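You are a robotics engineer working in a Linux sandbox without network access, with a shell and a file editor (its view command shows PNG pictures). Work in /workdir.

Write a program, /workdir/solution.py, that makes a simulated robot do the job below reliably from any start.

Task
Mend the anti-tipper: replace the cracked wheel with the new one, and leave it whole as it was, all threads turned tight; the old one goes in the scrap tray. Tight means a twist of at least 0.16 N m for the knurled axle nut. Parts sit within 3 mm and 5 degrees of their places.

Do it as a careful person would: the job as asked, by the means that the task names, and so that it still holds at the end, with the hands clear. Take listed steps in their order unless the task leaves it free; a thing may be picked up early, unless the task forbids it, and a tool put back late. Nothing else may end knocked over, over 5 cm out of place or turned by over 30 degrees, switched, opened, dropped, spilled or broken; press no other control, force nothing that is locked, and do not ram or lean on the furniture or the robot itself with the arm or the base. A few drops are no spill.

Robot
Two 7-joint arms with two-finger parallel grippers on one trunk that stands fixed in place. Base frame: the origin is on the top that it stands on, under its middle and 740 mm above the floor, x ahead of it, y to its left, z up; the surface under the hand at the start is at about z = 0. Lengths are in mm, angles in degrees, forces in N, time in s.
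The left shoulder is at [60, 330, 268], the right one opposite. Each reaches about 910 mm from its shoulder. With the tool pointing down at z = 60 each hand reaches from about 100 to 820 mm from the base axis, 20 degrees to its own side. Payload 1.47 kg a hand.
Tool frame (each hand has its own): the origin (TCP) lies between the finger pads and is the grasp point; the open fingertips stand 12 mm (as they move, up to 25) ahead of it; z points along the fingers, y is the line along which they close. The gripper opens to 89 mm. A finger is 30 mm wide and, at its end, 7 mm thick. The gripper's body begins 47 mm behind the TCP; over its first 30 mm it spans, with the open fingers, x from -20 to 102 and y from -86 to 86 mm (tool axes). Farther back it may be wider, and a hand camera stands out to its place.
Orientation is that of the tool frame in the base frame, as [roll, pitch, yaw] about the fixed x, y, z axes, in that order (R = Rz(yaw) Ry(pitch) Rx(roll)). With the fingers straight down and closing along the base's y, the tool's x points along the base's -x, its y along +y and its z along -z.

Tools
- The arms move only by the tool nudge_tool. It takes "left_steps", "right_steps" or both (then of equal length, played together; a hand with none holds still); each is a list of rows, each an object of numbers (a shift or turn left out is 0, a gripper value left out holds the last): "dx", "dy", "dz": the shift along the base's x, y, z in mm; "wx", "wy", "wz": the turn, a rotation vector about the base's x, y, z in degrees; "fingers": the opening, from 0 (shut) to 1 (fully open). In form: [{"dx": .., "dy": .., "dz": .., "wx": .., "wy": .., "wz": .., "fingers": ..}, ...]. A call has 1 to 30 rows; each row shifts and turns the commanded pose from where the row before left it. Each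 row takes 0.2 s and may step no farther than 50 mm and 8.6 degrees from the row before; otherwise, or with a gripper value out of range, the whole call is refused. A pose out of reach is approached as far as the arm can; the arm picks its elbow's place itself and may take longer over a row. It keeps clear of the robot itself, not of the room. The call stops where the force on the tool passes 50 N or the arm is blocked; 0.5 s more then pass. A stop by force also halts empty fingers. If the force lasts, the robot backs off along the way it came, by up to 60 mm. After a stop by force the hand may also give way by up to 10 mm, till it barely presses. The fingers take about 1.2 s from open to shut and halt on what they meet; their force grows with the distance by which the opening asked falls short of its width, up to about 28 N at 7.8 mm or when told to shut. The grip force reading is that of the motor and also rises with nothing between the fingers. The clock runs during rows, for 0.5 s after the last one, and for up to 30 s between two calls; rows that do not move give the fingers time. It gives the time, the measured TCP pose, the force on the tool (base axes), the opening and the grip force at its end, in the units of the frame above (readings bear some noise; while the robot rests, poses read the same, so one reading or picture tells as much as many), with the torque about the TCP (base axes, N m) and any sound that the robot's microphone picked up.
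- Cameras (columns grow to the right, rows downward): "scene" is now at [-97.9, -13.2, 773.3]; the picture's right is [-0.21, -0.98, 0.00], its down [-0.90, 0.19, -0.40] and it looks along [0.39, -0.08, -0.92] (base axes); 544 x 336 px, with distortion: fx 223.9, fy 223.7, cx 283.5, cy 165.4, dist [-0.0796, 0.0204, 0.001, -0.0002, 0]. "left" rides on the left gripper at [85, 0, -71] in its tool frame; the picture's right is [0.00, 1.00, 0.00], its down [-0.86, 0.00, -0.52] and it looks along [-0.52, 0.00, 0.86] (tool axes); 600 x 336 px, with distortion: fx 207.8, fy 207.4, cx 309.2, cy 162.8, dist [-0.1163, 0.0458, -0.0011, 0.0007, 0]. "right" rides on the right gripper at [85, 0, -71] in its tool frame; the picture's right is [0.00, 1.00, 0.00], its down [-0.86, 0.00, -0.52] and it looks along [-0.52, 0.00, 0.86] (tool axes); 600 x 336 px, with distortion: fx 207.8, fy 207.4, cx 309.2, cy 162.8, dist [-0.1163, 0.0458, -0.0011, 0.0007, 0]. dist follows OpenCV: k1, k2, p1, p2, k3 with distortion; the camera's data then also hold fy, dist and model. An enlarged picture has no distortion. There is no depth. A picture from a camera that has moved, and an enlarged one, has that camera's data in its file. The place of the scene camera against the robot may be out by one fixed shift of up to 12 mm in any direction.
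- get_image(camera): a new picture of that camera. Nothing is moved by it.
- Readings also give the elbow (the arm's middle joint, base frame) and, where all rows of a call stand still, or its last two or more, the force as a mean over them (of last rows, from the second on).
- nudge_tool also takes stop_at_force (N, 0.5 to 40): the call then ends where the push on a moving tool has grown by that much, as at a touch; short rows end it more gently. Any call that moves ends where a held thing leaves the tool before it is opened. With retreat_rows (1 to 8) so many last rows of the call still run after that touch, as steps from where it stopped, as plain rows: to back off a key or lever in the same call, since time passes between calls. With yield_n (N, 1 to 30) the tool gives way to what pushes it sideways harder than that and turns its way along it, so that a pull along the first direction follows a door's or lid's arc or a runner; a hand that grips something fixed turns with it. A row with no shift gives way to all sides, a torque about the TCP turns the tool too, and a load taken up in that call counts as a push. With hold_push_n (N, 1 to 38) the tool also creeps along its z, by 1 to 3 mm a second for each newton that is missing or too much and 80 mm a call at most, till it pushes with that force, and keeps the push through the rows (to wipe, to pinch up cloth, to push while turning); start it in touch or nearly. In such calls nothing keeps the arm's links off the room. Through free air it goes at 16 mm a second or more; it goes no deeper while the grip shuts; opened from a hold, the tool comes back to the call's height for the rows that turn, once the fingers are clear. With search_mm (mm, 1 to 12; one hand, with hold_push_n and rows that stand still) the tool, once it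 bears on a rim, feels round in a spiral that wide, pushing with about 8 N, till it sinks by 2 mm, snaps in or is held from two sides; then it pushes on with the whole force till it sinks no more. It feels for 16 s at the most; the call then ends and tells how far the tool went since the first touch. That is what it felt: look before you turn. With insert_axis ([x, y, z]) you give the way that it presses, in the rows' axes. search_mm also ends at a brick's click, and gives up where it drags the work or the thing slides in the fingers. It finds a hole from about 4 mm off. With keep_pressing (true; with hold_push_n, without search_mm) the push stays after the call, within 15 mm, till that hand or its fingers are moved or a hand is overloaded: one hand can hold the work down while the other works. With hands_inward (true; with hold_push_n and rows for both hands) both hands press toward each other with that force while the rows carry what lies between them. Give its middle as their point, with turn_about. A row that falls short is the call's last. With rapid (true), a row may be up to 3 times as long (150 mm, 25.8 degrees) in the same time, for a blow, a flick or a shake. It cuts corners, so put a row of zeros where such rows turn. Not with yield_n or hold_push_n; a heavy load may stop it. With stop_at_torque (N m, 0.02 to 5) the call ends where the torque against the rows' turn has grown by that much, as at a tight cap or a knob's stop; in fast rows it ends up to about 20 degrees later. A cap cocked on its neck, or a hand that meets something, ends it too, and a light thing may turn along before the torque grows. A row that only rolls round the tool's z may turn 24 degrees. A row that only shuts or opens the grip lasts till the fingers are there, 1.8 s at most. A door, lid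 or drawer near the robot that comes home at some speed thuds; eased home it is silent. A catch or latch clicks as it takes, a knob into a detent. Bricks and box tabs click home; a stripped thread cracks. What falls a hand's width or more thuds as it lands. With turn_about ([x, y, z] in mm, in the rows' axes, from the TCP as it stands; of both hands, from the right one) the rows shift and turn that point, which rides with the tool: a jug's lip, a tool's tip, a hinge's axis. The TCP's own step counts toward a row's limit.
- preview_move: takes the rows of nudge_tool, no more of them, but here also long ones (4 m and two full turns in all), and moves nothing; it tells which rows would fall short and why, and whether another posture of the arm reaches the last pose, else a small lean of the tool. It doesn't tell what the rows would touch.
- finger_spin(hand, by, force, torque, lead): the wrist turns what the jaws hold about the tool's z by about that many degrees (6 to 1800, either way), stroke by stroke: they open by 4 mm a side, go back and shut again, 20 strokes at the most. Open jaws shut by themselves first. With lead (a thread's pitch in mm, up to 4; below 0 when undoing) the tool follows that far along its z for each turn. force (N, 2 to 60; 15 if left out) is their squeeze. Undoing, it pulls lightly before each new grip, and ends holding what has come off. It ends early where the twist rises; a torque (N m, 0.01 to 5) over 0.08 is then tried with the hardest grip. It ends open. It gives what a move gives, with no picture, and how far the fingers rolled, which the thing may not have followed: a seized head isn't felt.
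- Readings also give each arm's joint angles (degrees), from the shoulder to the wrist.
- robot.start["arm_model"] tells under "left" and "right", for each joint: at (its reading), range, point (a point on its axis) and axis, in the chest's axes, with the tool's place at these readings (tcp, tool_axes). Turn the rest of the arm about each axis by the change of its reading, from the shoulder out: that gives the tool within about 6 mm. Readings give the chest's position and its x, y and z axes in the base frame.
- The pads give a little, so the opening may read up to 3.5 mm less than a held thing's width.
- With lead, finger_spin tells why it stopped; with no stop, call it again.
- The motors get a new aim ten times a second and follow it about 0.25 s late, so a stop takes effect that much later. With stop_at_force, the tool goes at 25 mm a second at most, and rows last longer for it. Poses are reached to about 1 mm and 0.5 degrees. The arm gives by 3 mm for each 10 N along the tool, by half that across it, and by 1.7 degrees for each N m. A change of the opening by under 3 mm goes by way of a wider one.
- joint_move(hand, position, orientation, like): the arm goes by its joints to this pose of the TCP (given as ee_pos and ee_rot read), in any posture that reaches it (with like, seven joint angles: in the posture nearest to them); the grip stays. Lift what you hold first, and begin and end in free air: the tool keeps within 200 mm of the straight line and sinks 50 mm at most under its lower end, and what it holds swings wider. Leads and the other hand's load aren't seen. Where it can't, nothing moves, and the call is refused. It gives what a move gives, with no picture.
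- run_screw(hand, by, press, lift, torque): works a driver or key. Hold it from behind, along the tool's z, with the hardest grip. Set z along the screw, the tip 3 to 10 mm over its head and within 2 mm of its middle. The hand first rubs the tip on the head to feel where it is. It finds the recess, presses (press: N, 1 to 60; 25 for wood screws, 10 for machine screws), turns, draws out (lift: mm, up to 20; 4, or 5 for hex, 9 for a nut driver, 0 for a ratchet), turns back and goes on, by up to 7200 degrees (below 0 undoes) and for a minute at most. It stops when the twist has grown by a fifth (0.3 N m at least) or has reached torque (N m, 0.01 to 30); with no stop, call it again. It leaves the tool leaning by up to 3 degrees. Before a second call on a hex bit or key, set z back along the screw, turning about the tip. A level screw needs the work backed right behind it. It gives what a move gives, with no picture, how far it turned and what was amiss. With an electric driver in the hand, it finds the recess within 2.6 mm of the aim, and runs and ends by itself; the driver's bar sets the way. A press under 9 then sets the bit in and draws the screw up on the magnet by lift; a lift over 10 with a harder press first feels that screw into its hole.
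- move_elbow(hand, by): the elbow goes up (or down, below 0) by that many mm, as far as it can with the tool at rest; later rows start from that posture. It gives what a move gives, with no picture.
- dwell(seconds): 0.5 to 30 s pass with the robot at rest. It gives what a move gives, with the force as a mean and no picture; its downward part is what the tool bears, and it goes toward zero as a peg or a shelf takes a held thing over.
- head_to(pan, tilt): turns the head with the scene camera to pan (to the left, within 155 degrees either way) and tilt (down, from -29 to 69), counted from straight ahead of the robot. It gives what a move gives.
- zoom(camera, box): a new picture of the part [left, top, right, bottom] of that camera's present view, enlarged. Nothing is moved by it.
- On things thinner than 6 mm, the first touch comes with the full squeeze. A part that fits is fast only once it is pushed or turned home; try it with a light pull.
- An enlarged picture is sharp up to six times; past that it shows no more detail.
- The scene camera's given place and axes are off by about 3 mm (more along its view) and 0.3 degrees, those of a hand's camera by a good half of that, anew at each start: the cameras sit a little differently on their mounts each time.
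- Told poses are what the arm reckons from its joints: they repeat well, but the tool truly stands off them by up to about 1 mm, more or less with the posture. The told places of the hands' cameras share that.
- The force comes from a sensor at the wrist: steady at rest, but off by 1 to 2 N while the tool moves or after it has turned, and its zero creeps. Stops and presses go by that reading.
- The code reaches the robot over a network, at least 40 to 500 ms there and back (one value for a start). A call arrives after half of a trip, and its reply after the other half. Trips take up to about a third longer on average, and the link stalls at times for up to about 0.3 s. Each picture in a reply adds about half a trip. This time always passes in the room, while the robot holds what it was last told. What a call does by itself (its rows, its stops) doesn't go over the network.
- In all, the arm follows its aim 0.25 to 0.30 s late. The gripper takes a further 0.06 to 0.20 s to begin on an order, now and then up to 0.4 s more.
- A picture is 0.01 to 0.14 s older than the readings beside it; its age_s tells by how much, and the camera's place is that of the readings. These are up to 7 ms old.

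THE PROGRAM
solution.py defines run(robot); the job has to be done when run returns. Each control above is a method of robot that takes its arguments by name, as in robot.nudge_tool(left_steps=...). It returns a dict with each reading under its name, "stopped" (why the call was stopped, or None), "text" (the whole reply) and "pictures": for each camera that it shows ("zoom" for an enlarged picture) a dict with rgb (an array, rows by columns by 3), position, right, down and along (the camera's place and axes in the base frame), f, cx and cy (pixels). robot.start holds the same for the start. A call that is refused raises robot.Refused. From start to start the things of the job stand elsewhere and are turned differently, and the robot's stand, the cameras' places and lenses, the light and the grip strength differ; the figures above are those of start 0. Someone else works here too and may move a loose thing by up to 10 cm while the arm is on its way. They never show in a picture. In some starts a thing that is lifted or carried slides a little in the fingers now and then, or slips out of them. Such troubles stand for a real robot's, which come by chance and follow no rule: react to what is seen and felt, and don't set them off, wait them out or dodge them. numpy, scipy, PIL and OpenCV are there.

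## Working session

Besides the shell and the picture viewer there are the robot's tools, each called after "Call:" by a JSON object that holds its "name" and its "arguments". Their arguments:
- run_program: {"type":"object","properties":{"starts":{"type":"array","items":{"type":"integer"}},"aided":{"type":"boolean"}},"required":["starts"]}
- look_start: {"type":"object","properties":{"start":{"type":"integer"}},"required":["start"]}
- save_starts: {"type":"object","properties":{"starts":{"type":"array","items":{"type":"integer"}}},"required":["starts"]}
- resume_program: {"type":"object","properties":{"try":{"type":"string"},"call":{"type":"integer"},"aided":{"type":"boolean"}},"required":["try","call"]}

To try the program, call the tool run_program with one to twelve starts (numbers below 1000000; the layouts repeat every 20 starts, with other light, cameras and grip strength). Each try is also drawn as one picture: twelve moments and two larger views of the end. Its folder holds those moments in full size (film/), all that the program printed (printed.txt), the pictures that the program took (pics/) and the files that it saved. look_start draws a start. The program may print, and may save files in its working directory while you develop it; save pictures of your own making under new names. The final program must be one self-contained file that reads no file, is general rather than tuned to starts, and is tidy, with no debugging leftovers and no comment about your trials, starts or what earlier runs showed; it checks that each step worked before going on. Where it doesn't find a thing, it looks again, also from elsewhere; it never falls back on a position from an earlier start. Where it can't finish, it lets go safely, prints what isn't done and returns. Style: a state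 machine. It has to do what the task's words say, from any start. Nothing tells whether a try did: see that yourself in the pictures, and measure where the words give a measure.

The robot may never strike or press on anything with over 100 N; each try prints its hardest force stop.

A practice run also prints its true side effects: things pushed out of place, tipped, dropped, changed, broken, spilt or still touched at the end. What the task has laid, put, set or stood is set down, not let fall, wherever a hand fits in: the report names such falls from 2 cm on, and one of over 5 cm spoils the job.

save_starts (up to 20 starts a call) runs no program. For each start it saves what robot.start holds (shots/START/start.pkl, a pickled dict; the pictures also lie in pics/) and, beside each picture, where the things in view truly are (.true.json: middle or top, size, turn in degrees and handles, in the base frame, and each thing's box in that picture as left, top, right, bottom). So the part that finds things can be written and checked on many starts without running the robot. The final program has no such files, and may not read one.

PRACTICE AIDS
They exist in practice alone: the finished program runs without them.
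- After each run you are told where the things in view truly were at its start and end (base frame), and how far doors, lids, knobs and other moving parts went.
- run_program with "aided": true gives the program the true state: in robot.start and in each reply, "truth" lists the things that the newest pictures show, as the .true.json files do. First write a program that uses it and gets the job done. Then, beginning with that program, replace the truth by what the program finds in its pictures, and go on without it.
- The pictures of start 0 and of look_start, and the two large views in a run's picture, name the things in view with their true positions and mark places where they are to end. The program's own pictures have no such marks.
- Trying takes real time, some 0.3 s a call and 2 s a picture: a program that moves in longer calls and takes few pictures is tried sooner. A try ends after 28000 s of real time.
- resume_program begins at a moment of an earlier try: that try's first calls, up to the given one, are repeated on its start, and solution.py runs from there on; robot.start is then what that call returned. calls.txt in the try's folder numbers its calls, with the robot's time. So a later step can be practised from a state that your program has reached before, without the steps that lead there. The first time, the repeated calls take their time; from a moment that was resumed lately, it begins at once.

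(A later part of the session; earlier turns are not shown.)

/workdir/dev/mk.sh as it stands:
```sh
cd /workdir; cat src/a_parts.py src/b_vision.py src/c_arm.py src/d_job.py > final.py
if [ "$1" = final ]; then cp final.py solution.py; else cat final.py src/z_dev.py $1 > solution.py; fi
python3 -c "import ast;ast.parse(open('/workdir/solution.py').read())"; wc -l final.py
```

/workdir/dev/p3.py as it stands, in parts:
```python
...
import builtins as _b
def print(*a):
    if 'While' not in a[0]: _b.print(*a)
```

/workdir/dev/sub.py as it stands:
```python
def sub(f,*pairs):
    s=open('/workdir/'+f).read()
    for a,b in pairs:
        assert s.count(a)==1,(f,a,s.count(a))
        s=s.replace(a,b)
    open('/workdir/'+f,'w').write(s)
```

Call:
{"name": "run_program", "arguments": {"starts": [32,33,34,35,36,37,38,39,24,29], "aided": true}}

```text
start 32: the program crashed; ended at 0 s after 0 calls; force stops 0; side effects: none; picture: runs/029_start32/film.png
truly, at the start (base frame, mm): new wheel middle [123.0, -52.0, 11.0], turned 104.0 degrees; knurled axle nut middle [200.0, 50.0, 74.0], turned -90.0 degrees; axle cap middle [200.0, 50.0, 89.0], turned -90.0 degrees; cracked wheel middle [200.0, 50.0, 55.0], turned -90.0 degrees; scrap tray top [239.0, 142.0, 4.0], turned 50.0 degrees; wheel leaflet middle [508.0, 26.0, 133.0], turned -96.0 degrees; scrap tray middle [239.0, 142.0, 15.0], turned 50.0 degrees; safety goggles middle [490.0, 380.0, 37.0], turned -96.0 degrees; angle bracket middle [385.0, 370.0, 30.0], turned -65.0 degrees; masking tape middle [490.0, -290.0, 13.0], turned -90.0 degrees; marker pen middle [385.0, -340.0, 9.0], turned -82.0 degrees; tape measure middle [620.0, -280.0, 33.0], turned -70.0 degrees
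truly, at the end (base frame, mm): new wheel middle [123.0, -52.0, 11.0], turned 104.0 degrees; knurled axle nut middle [200.0, 50.0, 74.0], turned -90.0 degrees; axle cap middle [200.0, 50.0, 89.0], turned -90.0 degrees; cracked wheel middle [200.0, 50.0, 55.0], turned -90.0 degrees; scrap tray top [239.0, 142.0, 4.0], turned 50.0 degrees; wheel leaflet middle [508.0, 26.0, 133.0], turned -96.0 degrees; scrap tray middle [239.0, 142.0, 15.0], turned 50.0 degrees; safety goggles middle [490.0, 380.0, 37.0], turned -96.0 degrees; angle bracket middle [385.0, 370.0, 30.0], turned -65.0 degrees; masking tape middle [490.0, -290.0, 13.0], turned -90.0 degrees; marker pen middle [385.0, -340.0, 9.0], turned -82.0 degrees; tape measure middle [620.0, -280.0, 33.0], turned -70.0 degrees
Traceback (most recent call last):
  File "solution.py", line 1290, in run
    try: main(Job(_P))
         ~~~~^^^^^^^^^
  File "solution.py", line 1324, in main
    job.run()
    ~~~~~~~^^
  File "solution.py", line 1185, in run
    state, upset = step(), False
                   ~~~~^^
  File "solution.py", line 1262, in g
    if not after: log('>',name,*[getattr(x,'name',x) for x in a])
                  ~~~^^^^^^^^^^^^^^^^^^^^^^^^^^^^^^^^^^^^^^^^^^^^
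  File "solution.py", line 1238, in log
    def log(*a): print('%4d %6.1f'%(_P.n,_P.t),*a,file=_LOG)
                 ~~~~~^^^^^^^^^^^^^^^^^^^^^^^^^^^^^^^^^^^^^^
TypeError: print() got an unexpected keyword argument 'file'

During handling of the above exception, another exception occurred:

Traceback (most recent call last):
  File "solution.py", line 1291, in run
    except Exception as e: log(_tb.format_exc()); print('CRASH',repr(e))
                           ~~~^^^^^^^^^^^^^^^^^^
  File "solution.py", line 1238, in log
    def log(*a): print('%4d %6.1f'%(_P.n,_P.t),*a,file=_LOG)
                 ~~~~~^^^^^^^^^^^^^^^^^^^^^^^^^^^^^^^^^^^^^^
TypeError: print() got an unexpected keyword argument 'file'

start 33: the program crashed; ended at 0 s after 0 calls; force stops 0; side effects: none; picture: runs/029_start33/film.png
truly, at the start (base frame, mm): new wheel middle [162.0, -68.0, 11.0], turned 168.0 degrees; knurled axle nut middle [250.0, -100.0, 74.0], turned -90.0 degrees; axle cap middle [250.0, -100.0, 89.0], turned -90.0 degrees; cracked wheel middle [250.0, -100.0, 55.0], turned -90.0 degrees; scrap tray top [331.0, -95.0, 4.0], turned 78.0 degrees; wheel leaflet middle [534.0, -120.0, 133.0], turned -85.0 degrees; marker pen middle [435.0, -490.0, 9.0], turned -82.0 degrees; scrap tray middle [331.0, -95.0, 15.0], turned 78.0 degrees; masking tape middle [540.0, -440.0, 13.0], turned -90.0 degrees; nail brush middle [430.0, -640.0, 17.0], turned -100.0 degrees; safety goggles middle [540.0, 230.0, 37.0], turned -96.0 degrees; angle bracket middle [435.0, 220.0, 30.0], turned -65.0 degrees; spring clamp middle [552.0, -609.0, 12.0], turned -85.0 degrees; tape measure middle [670.0, -430.0, 33.0], turned -70.0 degrees; oil can middle [650.0, -609.0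, 93.0], turned -75.0 degrees; box of wood screws middle [665.0, 220.0, 26.0], turned -85.0 degrees
truly, at the end (base frame, mm): new wheel middle [162.0, -68.0, 11.0], turned 168.0 degrees; knurled axle nut middle [250.0, -100.0, 74.0], turned -90.0 degrees; axle cap middle [250.0, -100.0, 89.0], turned -90.0 degrees; cracked wheel middle [250.0, -100.0, 55.0], turned -90.0 degrees; scrap tray top [331.0, -95.0, 4.0], turned 78.0 degrees; wheel leaflet middle [534.0, -120.0, 133.0], turned -85.0 degrees; marker pen middle [435.0, -490.0, 9.0], turned -82.0 degrees; scrap tray middle [331.0, -95.0, 15.0], turned 78.0 degrees; masking tape middle [540.0, -440.0, 13.0], turned -90.0 degrees; nail brush middle [430.0, -640.0, 17.0], turned -100.0 degrees; safety goggles middle [540.0, 230.0, 37.0], turned -96.0 degrees; angle bracket middle [435.0, 220.0, 30.0], turned -65.0 degrees; spring clamp middle [552.0, -609.0, 12.0], turned -85.0 degrees; tape measure middle [670.0, -430.0, 33.0], turned -70.0 degrees; oil can middle [650.0, -609.0, 93.0], turned -75.0 degrees; box of wood screws middle [665.0, 220.0, 26.0], turned -85.0 degrees
Traceback (most recent call last):
  File "solution.py", line 1290, in run
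    try: main(Job(_P))
         ~~~~^^^^^^^^^
  File "solution.py", line 1324, in main
    job.run()
    ~~~~~~~^^
  File "solution.py", line 1185, in run
    state, upset = step(), False
                   ~~~~^^
  File "solution.py", line 1262, in g
    if not after: log('>',name,*[getattr(x,'name',x) for x in a])
                  ~~~^^^^^^^^^^^^^^^^^^^^^^^^^^^^^^^^^^^^^^^^^^^^
  File "solution.py", line 1238, in log
    def log(*a): print('%4d %6.1f'%(_P.n,_P.t),*a,file=_LOG)
                 ~~~~~^^^^^^^^^^^^^^^^^^^^^^^^^^^^^^^^^^^^^^
TypeError: print() got an unexpected keyword argument 'file'

During handling of the above exception, another exception occurred:

Traceback (most recent call last):
  File "solution.py", line 1291, in run
    except Exception as e: log(_tb.format_exc()); print('CRASH',repr(e))
                           ~~~^^^^^^^^^^^^^^^^^^
  File "solution.py", line 1238, in log
    def log(*a): print('%4d %6.1f'%(_P.n,_P.t),*a,file=_LOG)
                 ~~~~~^^^^^^^^^^^^^^^^^^^^^^^^^^^^^^^^^^^^^^
TypeError: print() got an unexpected keyword argument 'file'

start 34: the program crashed; ended at 0 s after 0 calls; force stops 0; side effects: none; picture: runs/029_start34/film.png
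truly, at the start (base frame, mm): new wheel middle [130.0, 10.0, 11.0], turned 149.0 degrees; knurled axle nut middle [150.0, -50.0, 74.0], turned -90.0 degrees; axle cap middle [150.0, -50.0, 89.0], turned -90.0 degrees; cracked wheel middle [150.0, -50.0, 55.0], turned -90.0 degrees; scrap tray top [69.0, 146.0, 4.0], turned -97.0 degrees; wheel leaflet middle [401.0, -72.0, 133.0], turned -90.0 degrees; masking tape middle [440.0, -390.0, 13.0], turned -90.0 degrees; marker pen middle [335.0, -440.0, 9.0], turned -82.0 degrees; safety goggles middle [440.0, 280.0, 37.0], turned -96.0 degrees; tape measure middle [570.0, -380.0, 33.0], turned -70.0 degrees; angle bracket middle [335.0, 270.0, 30.0], turned -65.0 degrees; box of wood screws middle [565.0, 270.0, 26.0], turned -85.0 degrees; spring clamp middle [452.0, -559.0, 12.0], turned -85.0 degrees; nail brush middle [330.0, -590.0, 17.0], turned -100.0 degrees
truly, at the end (base frame, mm): new wheel middle [130.0, 10.0, 11.0], turned 149.0 degrees; knurled axle nut middle [150.0, -50.0, 74.0], turned -90.0 degrees; axle cap middle [150.0, -50.0, 89.0], turned -90.0 degrees; cracked wheel middle [150.0, -50.0, 55.0], turned -90.0 degrees; scrap tray top [69.0, 146.0, 4.0], turned -97.0 degrees; wheel leaflet middle [401.0, -72.0, 133.0], turned -90.0 degrees; masking tape middle [440.0, -390.0, 13.0], turned -90.0 degrees; marker pen middle [335.0, -440.0, 9.0], turned -82.0 degrees; safety goggles middle [440.0, 280.0, 37.0], turned -96.0 degrees; tape measure middle [570.0, -380.0, 33.0], turned -70.0 degrees; angle bracket middle [335.0, 270.0, 30.0], turned -65.0 degrees; box of wood screws middle [565.0, 270.0, 26.0], turned -85.0 degrees; spring clamp middle [452.0, -559.0, 12.0], turned -85.0 degrees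; nail brush middle [330.0, -590.0, 17.0], turned -100.0 degrees
Traceback (most recent call last):
  File "solution.py", line 1290, in run
    try: main(Job(_P))
         ~~~~^^^^^^^^^
  File "solution.py", line 1324, in main
    job.run()
    ~~~~~~~^^
  File "solution.py", line 1185, in run
    state, upset = step(), False
                   ~~~~^^
  File "solution.py", line 1262, in g
    if not after: log('>',name,*[getattr(x,'name',x) for x in a])
                  ~~~^^^^^^^^^^^^^^^^^^^^^^^^^^^^^^^^^^^^^^^^^^^^
  File "solution.py", line 1238, in log
    def log(*a): print('%4d %6.1f'%(_P.n,_P.t),*a,file=_LOG)
                 ~~~~~^^^^^^^^^^^^^^^^^^^^^^^^^^^^^^^^^^^^^^
TypeError: print() got an unexpected keyword argument 'file'

During handling of the above exception, another exception occurred:

Traceback (most recent call last):
  File "solution.py", line 1291, in run
    except Exception as e: log(_tb.format_exc()); print('CRASH',repr(e))
                           ~~~^^^^^^^^^^^^^^^^^^
  File "solution.py", line 1238, in log
    def log(*a): print('%4d %6.1f'%(_P.n,_P.t),*a,file=_LOG)
                 ~~~~~^^^^^^^^^^^^^^^^^^^^^^^^^^^^^^^^^^^^^^
TypeError: print() got an unexpected keyword argument 'file'

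start 35: the program crashed; ended at 0 s after 0 calls; force stops 0; side effects: none; picture: runs/029_start35/film.png
truly, at the start (base frame, mm): new wheel middle [103.0, -30.0, 11.0], turned 160.0 degrees; knurled axle nut middle [150.0, -100.0, 74.0], turned -90.0 degrees; axle cap middle [150.0, -100.0, 89.0], turned -90.0 degrees; cracked wheel middle [150.0, -100.0, 55.0], turned -90.0 degrees; scrap tray top [93.0, 166.0, 4.0], turned -99.0 degrees; marker pen middle [335.0, -490.0, 9.0], turned -82.0 degrees; wheel leaflet middle [393.0, -125.0, 133.0], turned -92.0 degrees; masking tape middle [440.0, -440.0, 13.0], turned -90.0 degrees; nail brush middle [330.0, -640.0, 17.0], turned -100.0 degrees; spring clamp middle [452.0, -609.0, 12.0], turned -85.0 degrees; oil can middle [550.0, -610.0, 93.0], turned -75.0 degrees; tape measure middle [570.0, -430.0, 33.0], turned -70.0 degrees; safety goggles middle [440.0, 230.0, 37.0], turned -96.0 degrees; angle bracket middle [335.0, 220.0, 30.0], turned -65.0 degrees
truly, at the end (base frame, mm): new wheel middle [103.0, -30.0, 11.0], turned 160.0 degrees; knurled axle nut middle [150.0, -100.0, 74.0], turned -90.0 degrees; axle cap middle [150.0, -100.0, 89.0], turned -90.0 degrees; cracked wheel middle [150.0, -100.0, 55.0], turned -90.0 degrees; scrap tray top [93.0, 166.0, 4.0], turned -99.0 degrees; marker pen middle [335.0, -490.0, 9.0], turned -82.0 degrees; wheel leaflet middle [393.0, -125.0, 133.0], turned -92.0 degrees; masking tape middle [440.0, -440.0, 13.0], turned -90.0 degrees; nail brush middle [330.0, -640.0, 17.0], turned -100.0 degrees; spring clamp middle [452.0, -609.0, 12.0], turned -85.0 degrees; oil can middle [550.0, -610.0, 93.0], turned -75.0 degrees; tape measure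 middle [570.0, -430.0, 33.0], turned -70.0 degrees; safety goggles middle [440.0, 230.0, 37.0], turned -96.0 degrees; angle bracket middle [335.0, 220.0, 30.0], turned -65.0 degrees
Traceback (most recent call last):
  File "solution.py", line 1290, in run
    try: main(Job(_P))
         ~~~~^^^^^^^^^
  File "solution.py", line 1324, in main
    job.run()
    ~~~~~~~^^
  File "solution.py", line 1185, in run
    state, upset = step(), False
                   ~~~~^^
  File "solution.py", line 1262, in g
    if not after: log('>',name,*[getattr(x,'name',x) for x in a])
                  ~~~^^^^^^^^^^^^^^^^^^^^^^^^^^^^^^^^^^^^^^^^^^^^
  File "solution.py", line 1238, in log
    def log(*a): print('%4d %6.1f'%(_P.n,_P.t),*a,file=_LOG)
                 ~~~~~^^^^^^^^^^^^^^^^^^^^^^^^^^^^^^^^^^^^^^
TypeError: print() got an unexpected keyword argument 'file'

During handling of the above exception, another exception occurred:

Traceback (most recent call last):
  File "solution.py", line 1291, in run
    except Exception as e: log(_tb.format_exc()); print('CRASH',repr(e))
                           ~~~^^^^^^^^^^^^^^^^^^
  File "solution.py", line 1238, in log
    def log(*a): print('%4d %6.1f'%(_P.n,_P.t),*a,file=_LOG)
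                 ~~~~~^^^^^^^^^^^^^^^^^^^^^^^^^^^^^^^^^^^^^^
TypeError: print() got an unexpected keyword argument 'file'

start 36: the program crashed; ended at 0 s after 0 calls; force stops 0; side effects: none; picture: runs/029_start36/film.png
truly, at the start (base frame, mm): new wheel middle [226.0, -153.0, 11.0], turned 22.0 degrees; knurled axle nut middle [150.0, 0.0, 74.0], turned -90.0 degrees; axle cap middle [150.0, 0.0, 89.0], turned -90.0 degrees; cracked wheel middle [150.0, 0.0, 55.0], turned -90.0 degrees; scrap tray top [143.0, 140.0, 4.0], turned 102.0 degrees; wheel leaflet middle [454.0, -10.0, 133.0], turned -79.0 degrees; masking tape middle [440.0, -340.0, 13.0], turned -90.0 degrees; tape measure middle [570.0, -330.0, 33.0], turned -70.0 degrees; marker pen middle [335.0, -390.0, 9.0], turned -82.0 degrees; safety goggles middle [440.0, 330.0, 37.0], turned -96.0 degrees; spring clamp middle [452.0, -509.0, 12.0], turned -85.0 degrees; angle bracket middle [335.0, 320.0, 30.0], turned -65.0 degrees; scrap tray middle [143.0, 140.0, 15.0], turned 102.0 degrees; oil can middle [550.0, -509.0, 93.0], turned -75.0 degrees; nail brush middle [330.0, -540.0, 17.0], turned -100.0 degrees
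truly, at the end (base frame, mm): new wheel middle [226.0, -153.0, 11.0], turned 22.0 degrees; knurled axle nut middle [150.0, 0.0, 74.0], turned -90.0 degrees; axle cap middle [150.0, 0.0, 89.0], turned -90.0 degrees; cracked wheel middle [150.0, 0.0, 55.0], turned -90.0 degrees; scrap tray top [143.0, 140.0, 4.0], turned 102.0 degrees; wheel leaflet middle [454.0, -10.0, 133.0], turned -79.0 degrees; masking tape middle [440.0, -340.0, 13.0], turned -90.0 degrees; tape measure middle [570.0, -330.0, 33.0], turned -70.0 degrees; marker pen middle [335.0, -390.0, 9.0], turned -82.0 degrees; safety goggles middle [440.0, 330.0, 37.0], turned -96.0 degrees; spring clamp middle [452.0, -509.0, 12.0], turned -85.0 degrees; angle bracket middle [335.0, 320.0, 30.0], turned -65.0 degrees; scrap tray middle [143.0, 140.0, 15.0], turned 102.0 degrees; oil can middle [550.0, -509.0, 93.0], turned -75.0 degrees; nail brush middle [330.0, -540.0, 17.0], turned -100.0 degrees
Traceback (most recent call last):
  File "solution.py", line 1290, in run
    try: main(Job(_P))
         ~~~~^^^^^^^^^
  File "solution.py", line 1324, in main
    job.run()
    ~~~~~~~^^
  File "solution.py", line 1185, in run
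    state, upset = step(), False
                   ~~~~^^
  File "solution.py", line 1262, in g
    if not after: log('>',name,*[getattr(x,'name',x) for x in a])
                  ~~~^^^^^^^^^^^^^^^^^^^^^^^^^^^^^^^^^^^^^^^^^^^^
  File "solution.py", line 1238, in log
    def log(*a): print('%4d %6.1f'%(_P.n,_P.t),*a,file=_LOG)
                 ~~~~~^^^^^^^^^^^^^^^^^^^^^^^^^^^^^^^^^^^^^^
TypeError: print() got an unexpected keyword argument 'file'

During handling of the above exception, another exception occurred:

Traceback (most recent call last):
  File "solution.py", line 1291, in run
    except Exception as e: log(_tb.format_exc()); print('CRASH',repr(e))
                           ~~~^^^^^^^^^^^^^^^^^^
  File "solution.py", line 1238, in log
    def log(*a): print('%4d %6.1f'%(_P.n,_P.t),*a,file=_LOG)
                 ~~~~~^^^^^^^^^^^^^^^^^^^^^^^^^^^^^^^^^^^^^^
TypeError: print() got an unexpected keyword argument 'file'

start 37: the program crashed; ended at 0 s after 0 calls; force stops 0; side effects: none; picture: runs/029_start37/film.png
truly, at the start (base frame, mm): new wheel middle [331.0, -54.0, 11.0], turned 78.0 degrees; knurled axle nut middle [200.0, -50.0, 74.0], turned -90.0 degrees; axle cap middle [200.0, -50.0, 89.0], turned -90.0 degrees; cracked wheel middle [200.0, -50.0, 55.0], turned -90.0 degrees; scrap tray top [105.0, 166.0, 4.0], turned -82.0 degrees; wheel leaflet middle [494.0, -90.0, 133.0], turned -94.0 degrees; masking tape middle [490.0, -390.0, 13.0], turned -90.0 degrees; marker pen middle [385.0, -440.0, 9.0], turned -82.0 degrees; safety goggles middle [490.0, 280.0, 37.0], turned -96.0 degrees; tape measure middle [620.0, -380.0, 33.0], turned -70.0 degrees; angle bracket middle [385.0, 270.0, 30.0], turned -65.0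 degrees; spring clamp middle [502.0, -559.0, 12.0], turned -85.0 degrees; scrap tray middle [105.0, 166.0, 15.0], turned -82.0 degrees; nail brush middle [380.0, -590.0, 17.0], turned -100.0 degrees; box of wood screws middle [615.0, 270.0, 26.0], turned -85.0 degrees; sanding block middle [380.0, 420.0, 15.0], turned -78.0 degrees
truly, at the end (base frame, mm): new wheel middle [331.0, -54.0, 11.0], turned 78.0 degrees; knurled axle nut middle [200.0, -50.0, 74.0], turned -90.0 degrees; axle cap middle [200.0, -50.0, 89.0], turned -90.0 degrees; cracked wheel middle [200.0, -50.0, 55.0], turned -90.0 degrees; scrap tray top [105.0, 166.0, 4.0], turned -82.0 degrees; wheel leaflet middle [494.0, -90.0, 133.0], turned -94.0 degrees; masking tape middle [490.0, -390.0, 13.0], turned -90.0 degrees; marker pen middle [385.0, -440.0, 9.0], turned -82.0 degrees; safety goggles middle [490.0, 280.0, 37.0], turned -96.0 degrees; tape measure middle [620.0, -380.0, 33.0], turned -70.0 degrees; angle bracket middle [385.0, 270.0, 30.0], turned -65.0 degrees; spring clamp middle [502.0, -559.0, 12.0], turned -85.0 degrees; scrap tray middle [105.0, 166.0, 15.0], turned -82.0 degrees; nail brush middle [380.0, -590.0, 17.0], turned -100.0 degrees; box of wood screws middle [615.0, 270.0, 26.0], turned -85.0 degrees; sanding block middle [380.0, 420.0, 15.0], turned -78.0 degrees
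Traceback (most recent call last):
  File "solution.py", line 1290, in run
    try: main(Job(_P))
         ~~~~^^^^^^^^^
  File "solution.py", line 1324, in main
    job.run()
    ~~~~~~~^^
  File "solution.py", line 1185, in run
    state, upset = step(), False
                   ~~~~^^
  File "solution.py", line 1262, in g
    if not after: log('>',name,*[getattr(x,'name',x) for x in a])
                  ~~~^^^^^^^^^^^^^^^^^^^^^^^^^^^^^^^^^^^^^^^^^^^^
  File "solution.py", line 1238, in log
    def log(*a): print('%4d %6.1f'%(_P.n,_P.t),*a,file=_LOG)
                 ~~~~~^^^^^^^^^^^^^^^^^^^^^^^^^^^^^^^^^^^^^^
TypeError: print() got an unexpected keyword argument 'file'

During handling of the above exception, another exception occurred:

Traceback (most recent call last):
  File "solution.py", line 1291, in run
    except Exception as e: log(_tb.format_exc()); print('CRASH',repr(e))
                           ~~~^^^^^^^^^^^^^^^^^^
  File "solution.py", line 1238, in log
    def log(*a): print('%4d %6.1f'%(_P.n,_P.t),*a,file=_LOG)
                 ~~~~~^^^^^^^^^^^^^^^^^^^^^^^^^^^^^^^^^^^^^^
TypeError: print() got an unexpected keyword argument 'file'

start 38: the program crashed; ended at 0 s after 0 calls; force stops 0; side effects: none; picture: runs/029_start38/film.png
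truly, at the start (base frame, mm): new wheel middle [130.0, 14.0, 11.0], turned 82.0 degrees; knurled axle nut middle [250.0, -50.0, 74.0], turned -90.0 degrees; axle cap middle [250.0, -50.0, 89.0], turned -90.0 degrees; cracked wheel middle [250.0, -50.0, 55.0], turned -90.0 degrees; scrap tray top [274.0, 160.0, 4.0], turned -80.0 degrees; wheel leaflet middle [498.0, -66.0, 133.0], turned -82.0 degrees; masking tape middle [540.0, -390.0, 13.0], turned -90.0 degrees; marker pen middle [435.0, -440.0, 9.0], turned -82.0 degrees; scrap tray middle [274.0, 160.0, 15.0], turned -80.0 degrees; angle bracket middle [435.0, 270.0, 30.0], turned -65.0 degrees; safety goggles middle [540.0, 280.0, 37.0], turned -96.0 degrees; tape measure middle [670.0, -380.0, 33.0], turned -70.0 degrees; nail brush middle [430.0, -590.0, 17.0], turned -100.0 degrees; spring clamp middle [552.0, -559.0, 12.0], turned -85.0 degrees; sanding block middle [430.0, 420.0, 15.0], turned -78.0 degrees; box of wood screws middle [665.0, 270.0, 26.0], turned -85.0 degrees
truly, at the end (base frame, mm): new wheel middle [130.0, 14.0, 11.0], turned 82.0 degrees; knurled axle nut middle [250.0, -50.0, 74.0], turned -90.0 degrees; axle cap middle [250.0, -50.0, 89.0], turned -90.0 degrees; cracked wheel middle [250.0, -50.0, 55.0], turned -90.0 degrees; scrap tray top [274.0, 160.0, 4.0], turned -80.0 degrees; wheel leaflet middle [498.0, -66.0, 133.0], turned -82.0 degrees; masking tape middle [540.0, -390.0, 13.0], turned -90.0 degrees; marker pen middle [435.0, -440.0, 9.0], turned -82.0 degrees; scrap tray middle [274.0, 160.0, 15.0], turned -80.0 degrees; angle bracket middle [435.0, 270.0, 30.0], turned -65.0 degrees; safety goggles middle [540.0, 280.0, 37.0], turned -96.0 degrees; tape measure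 middle [670.0, -380.0, 33.0], turned -70.0 degrees; nail brush middle [430.0, -590.0, 17.0], turned -100.0 degrees; spring clamp middle [552.0, -559.0, 12.0], turned -85.0 degrees; sanding block middle [430.0, 420.0, 15.0], turned -78.0 degrees; box of wood screws middle [665.0, 270.0, 26.0], turned -85.0 degrees
Traceback (most recent call last):
  File "solution.py", line 1290, in run
    try: main(Job(_P))
         ~~~~^^^^^^^^^
  File "solution.py", line 1324, in main
    job.run()
    ~~~~~~~^^
  File "solution.py", line 1185, in run
    state, upset = step(), False
                   ~~~~^^
  File "solution.py", line 1262, in g
    if not after: log('>',name,*[getattr(x,'name',x) for x in a])
                  ~~~^^^^^^^^^^^^^^^^^^^^^^^^^^^^^^^^^^^^^^^^^^^^
  File "solution.py", line 1238, in log
    def log(*a): print('%4d %6.1f'%(_P.n,_P.t),*a,file=_LOG)
                 ~~~~~^^^^^^^^^^^^^^^^^^^^^^^^^^^^^^^^^^^^^^
TypeError: print() got an unexpected keyword argument 'file'

During handling of the above exception, another exception occurred:

Traceback (most recent call last):
  File "solution.py", line 1291, in run
    except Exception as e: log(_tb.format_exc()); print('CRASH',repr(e))
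                           ~~~^^^^^^^^^^^^^^^^^^
  File "solution.py", line 1238, in log
    def log(*a): print('%4d %6.1f'%(_P.n,_P.t),*a,file=_LOG)
                 ~~~~~^^^^^^^^^^^^^^^^^^^^^^^^^^^^^^^^^^^^^^
TypeError: print() got an unexpected keyword argument 'file'

start 39: the program crashed; ended at 0 s after 0 calls; force stops 0; side effects: none; picture: runs/029_start39/film.png
truly, at the start (base frame, mm): new wheel middle [320.0, 184.0, 11.0], turned 44.0 degrees; knurled axle nut middle [250.0, 100.0, 74.0], turned -90.0 degrees; axle cap middle [250.0, 100.0, 89.0], turned -90.0 degrees; cracked wheel middle [250.0, 100.0, 55.0], turned -90.0 degrees; scrap tray top [140.0, 123.0, 4.0], turned -111.0 degrees; wheel leaflet middle [521.0, 97.0, 133.0], turned -90.0 degrees; safety goggles middle [540.0, 430.0, 37.0], turned -96.0 degrees; angle bracket middle [435.0, 420.0, 30.0], turned -65.0 degrees; glue bottle middle [530.0, 600.0, 88.0], turned -80.0 degrees; sanding block middle [430.0, 570.0, 15.0], turned -78.0 degrees; box of wood screws middle [665.0, 420.0, 26.0], turned -85.0 degrees
truly, at the end (base frame, mm): new wheel middle [320.0, 184.0, 11.0], turned 44.0 degrees; knurled axle nut middle [250.0, 100.0, 74.0], turned -90.0 degrees; axle cap middle [250.0, 100.0, 89.0], turned -90.0 degrees; cracked wheel middle [250.0, 100.0, 55.0], turned -90.0 degrees; scrap tray top [140.0, 123.0, 4.0], turned -111.0 degrees; wheel leaflet middle [521.0, 97.0, 133.0], turned -90.0 degrees; safety goggles middle [540.0, 430.0, 37.0], turned -96.0 degrees; angle bracket middle [435.0, 420.0, 30.0], turned -65.0 degrees; glue bottle middle [530.0, 600.0, 88.0], turned -80.0 degrees; sanding block middle [430.0, 570.0, 15.0], turned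 -78.0 degrees; box of wood screws middle [665.0, 420.0, 26.0], turned -85.0 degrees
Traceback (most recent call last):
  File "solution.py", line 1290, in run
    try: main(Job(_P))
         ~~~~^^^^^^^^^
  File "solution.py", line 1324, in main
    job.run()
    ~~~~~~~^^
  File "solution.py", line 1185, in run
    state, upset = step(), False
                   ~~~~^^
  File "solution.py", line 1262, in g
    if not after: log('>',name,*[getattr(x,'name',x) for x in a])
                  ~~~^^^^^^^^^^^^^^^^^^^^^^^^^^^^^^^^^^^^^^^^^^^^
  File "solution.py", line 1238, in log
    def log(*a): print('%4d %6.1f'%(_P.n,_P.t),*a,file=_LOG)
                 ~~~~~^^^^^^^^^^^^^^^^^^^^^^^^^^^^^^^^^^^^^^
TypeError: print() got an unexpected keyword argument 'file'

During handling of the above exception, another exception occurred:

Traceback (most recent call last):
  File "solution.py", line 1291, in run
    except Exception as e: log(_tb.format_exc()); print('CRASH',repr(e))
                           ~~~^^^^^^^^^^^^^^^^^^
  File "solution.py", line 1238, in log
    def log(*a): print('%4d %6.1f'%(_P.n,_P.t),*a,file=_LOG)
                 ~~~~~^^^^^^^^^^^^^^^^^^^^^^^^^^^^^^^^^^^^^^
TypeError: print() got an unexpected keyword argument 'file'

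start 24: the program crashed; ended at 0 s after 0 calls; force stops 0; side effects: none; picture: runs/029_start24/film.png
truly, at the start (base frame, mm): new wheel middle [79.0, 227.0, 11.0], turned 95.0 degrees; knurled axle nut middle [150.0, 50.0, 74.0], turned -90.0 degrees; axle cap middle [150.0, 50.0, 89.0], turned -90.0 degrees; cracked wheel middle [150.0, 50.0, 55.0], turned -90.0 degrees; scrap tray top [219.0, 83.0, 4.0], turned 109.0 degrees; wheel leaflet middle [445.0, 4.0, 133.0], turned -92.0 degrees; safety goggles middle [440.0, 380.0, 37.0], turned -96.0 degrees; angle bracket middle [335.0, 370.0, 30.0], turned -65.0 degrees; glue bottle middle [430.0, 550.0, 88.0], turned -80.0 degrees; scrap tray middle [219.0, 83.0, 15.0], turned 109.0 degrees; sanding block middle [330.0, 520.0, 15.0], turned -78.0 degrees; box of wood screws middle [565.0, 370.0, 26.0], turned -85.0 degrees
truly, at the end (base frame, mm): new wheel middle [79.0, 227.0, 11.0], turned 95.0 degrees; knurled axle nut middle [150.0, 50.0, 74.0], turned -90.0 degrees; axle cap middle [150.0, 50.0, 89.0], turned -90.0 degrees; cracked wheel middle [150.0, 50.0, 55.0], turned -90.0 degrees; scrap tray top [219.0, 83.0, 4.0], turned 109.0 degrees; wheel leaflet middle [445.0, 4.0, 133.0], turned -92.0 degrees; safety goggles middle [440.0, 380.0, 37.0], turned -96.0 degrees; angle bracket middle [335.0, 370.0, 30.0], turned -65.0 degrees; glue bottle middle [430.0, 550.0, 88.0], turned -80.0 degrees; scrap tray middle [219.0, 83.0, 15.0], turned 109.0 degrees; sanding block middle [330.0, 520.0, 15.0], turned -78.0 degrees; box of wood screws middle [565.0, 370.0, 26.0], turned -85.0 degrees
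Traceback (most recent call last):
  File "solution.py", line 1290, in run
    try: main(Job(_P))
         ~~~~^^^^^^^^^
  File "solution.py", line 1324, in main
    job.run()
    ~~~~~~~^^
  File "solution.py", line 1185, in run
    state, upset = step(), False
                   ~~~~^^
  File "solution.py", line 1262, in g
    if not after: log('>',name,*[getattr(x,'name',x) for x in a])
                  ~~~^^^^^^^^^^^^^^^^^^^^^^^^^^^^^^^^^^^^^^^^^^^^
  File "solution.py", line 1238, in log
    def log(*a): print('%4d %6.1f'%(_P.n,_P.t),*a,file=_LOG)
                 ~~~~~^^^^^^^^^^^^^^^^^^^^^^^^^^^^^^^^^^^^^^
TypeError: print() got an unexpected keyword argument 'file'

During handling of the above exception, another exception occurred:

Traceback (most recent call last):
  File "solution.py", line 1291, in run
    except Exception as e: log(_tb.format_exc()); print('CRASH',repr(e))
                           ~~~^^^^^^^^^^^^^^^^^^
  File "solution.py", line 1238, in log
    def log(*a): print('%4d %6.1f'%(_P.n,_P.t),*a,file=_LOG)
                 ~~~~~^^^^^^^^^^^^^^^^^^^^^^^^^^^^^^^^^^^^^^
TypeError: print() got an unexpected keyword argument 'file'

start 29: the program crashed; ended at 0 s after 0 calls; force stops 0; side effects: none; picture: runs/029_start29/film.png
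truly, at the start (base frame, mm): new wheel middle [247.0, 115.0, 11.0], turned 51.0 degrees; knurled axle nut middle [200.0, 50.0, 74.0], turned -90.0 degrees; axle cap middle [200.0, 50.0, 89.0], turned -90.0 degrees; cracked wheel middle [200.0, 50.0, 55.0], turned -90.0 degrees; scrap tray top [32.0, 146.0, 4.0], turned 87.0 degrees; safety goggles middle [490.0, 380.0, 37.0], turned -96.0 degrees; angle bracket middle [385.0, 370.0, 30.0], turned -65.0 degrees; glue bottle middle [480.0, 550.0, 88.0], turned -80.0 degrees; sanding block middle [380.0, 520.0, 15.0], turned -78.0 degrees; wheel leaflet middle [540.0, -1.0, 133.0], turned -94.0 degrees; box of wood screws middle [615.0, 370.0, 26.0], turned -85.0 degrees; duct tape middle [600.0, 530.0, 24.0], turned -90.0 degrees
truly, at the end (base frame, mm): new wheel middle [247.0, 115.0, 11.0], turned 51.0 degrees; knurled axle nut middle [200.0, 50.0, 74.0], turned -90.0 degrees; axle cap middle [200.0, 50.0, 89.0], turned -90.0 degrees; cracked wheel middle [200.0, 50.0, 55.0], turned -90.0 degrees; scrap tray top [32.0, 146.0, 4.0], turned 87.0 degrees; safety goggles middle [490.0, 380.0, 37.0], turned -96.0 degrees; angle bracket middle [385.0, 370.0, 30.0], turned -65.0 degrees; glue bottle middle [480.0, 550.0, 88.0], turned -80.0 degrees; sanding block middle [380.0, 520.0, 15.0], turned -78.0 degrees; wheel leaflet middle [540.0, -1.0, 133.0], turned -94.0 degrees; box of wood screws middle [615.0, 370.0, 26.0], turned -85.0 degrees; duct tape middle [600.0, 530.0, 24.0], turned -90.0 degrees
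Traceback (most recent call last):
  File "solution.py", line 1290, in run
    try: main(Job(_P))
         ~~~~^^^^^^^^^
  File "solution.py", line 1324, in main
    job.run()
    ~~~~~~~^^
  File "solution.py", line 1185, in run
    state, upset = step(), False
                   ~~~~^^
  File "solution.py", line 1262, in g
    if not after: log('>',name,*[getattr(x,'name',x) for x in a])
                  ~~~^^^^^^^^^^^^^^^^^^^^^^^^^^^^^^^^^^^^^^^^^^^^
  File "solution.py", line 1238, in log
    def log(*a): print('%4d %6.1f'%(_P.n,_P.t),*a,file=_LOG)
                 ~~~~~^^^^^^^^^^^^^^^^^^^^^^^^^^^^^^^^^^^^^^
TypeError: print() got an unexpected keyword argument 'file'

During handling of the above exception, another exception occurred:

Traceback (most recent call last):
  File "solution.py", line 1291, in run
    except Exception as e: log(_tb.format_exc()); print('CRASH',repr(e))
                           ~~~^^^^^^^^^^^^^^^^^^
  File "solution.py", line 1238, in log
    def log(*a): print('%4d %6.1f'%(_P.n,_P.t),*a,file=_LOG)
                 ~~~~~^^^^^^^^^^^^^^^^^^^^^^^^^^^^^^^^^^^^^^
TypeError: print() got an unexpected keyword argument 'file'
```

```bash
cd /workdir; python3 - <<'E'
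import sys; sys.path.insert(0,'dev')
from sub import sub
sub('dev/p3.py',("""def print(*a):
    if 'While' not in a[0]: _b.print(*a)""","""def print(*a,**k):
    if k or 'While' not in a[0]: _b.print(*a,**k)"""))
E
sh dev/mk.sh dev/p3.py; grep -n "solution\|final\|log.txt" dev/dry.py | head -5; timeout 400 python3 dev/dry.py 2>&1 | head -8 | cut -c1-200; grep -c . log.txt; grep "CHAOS\|Error" log.txt | head -4 | cut -c1-150
```

```text
1210 final.py
5:src=open('/workdir/solution.py').read()
7:import types; M=types.ModuleType('sol'); sys.modules['sol']=M; G=M.__dict__; exec(compile(src,'solution.py','exec'),G)
undefined: set()
The nut is tight: 0.30 N m.
The anti-tipper is mended.
Wed Dec 23 10:53:16 2026    /tmp/prof

         6798206 function calls (6791440 primitive calls) in 49.809 seconds
grep: log.txt: No such file or directory
grep: log.txt: No such file or directory
```

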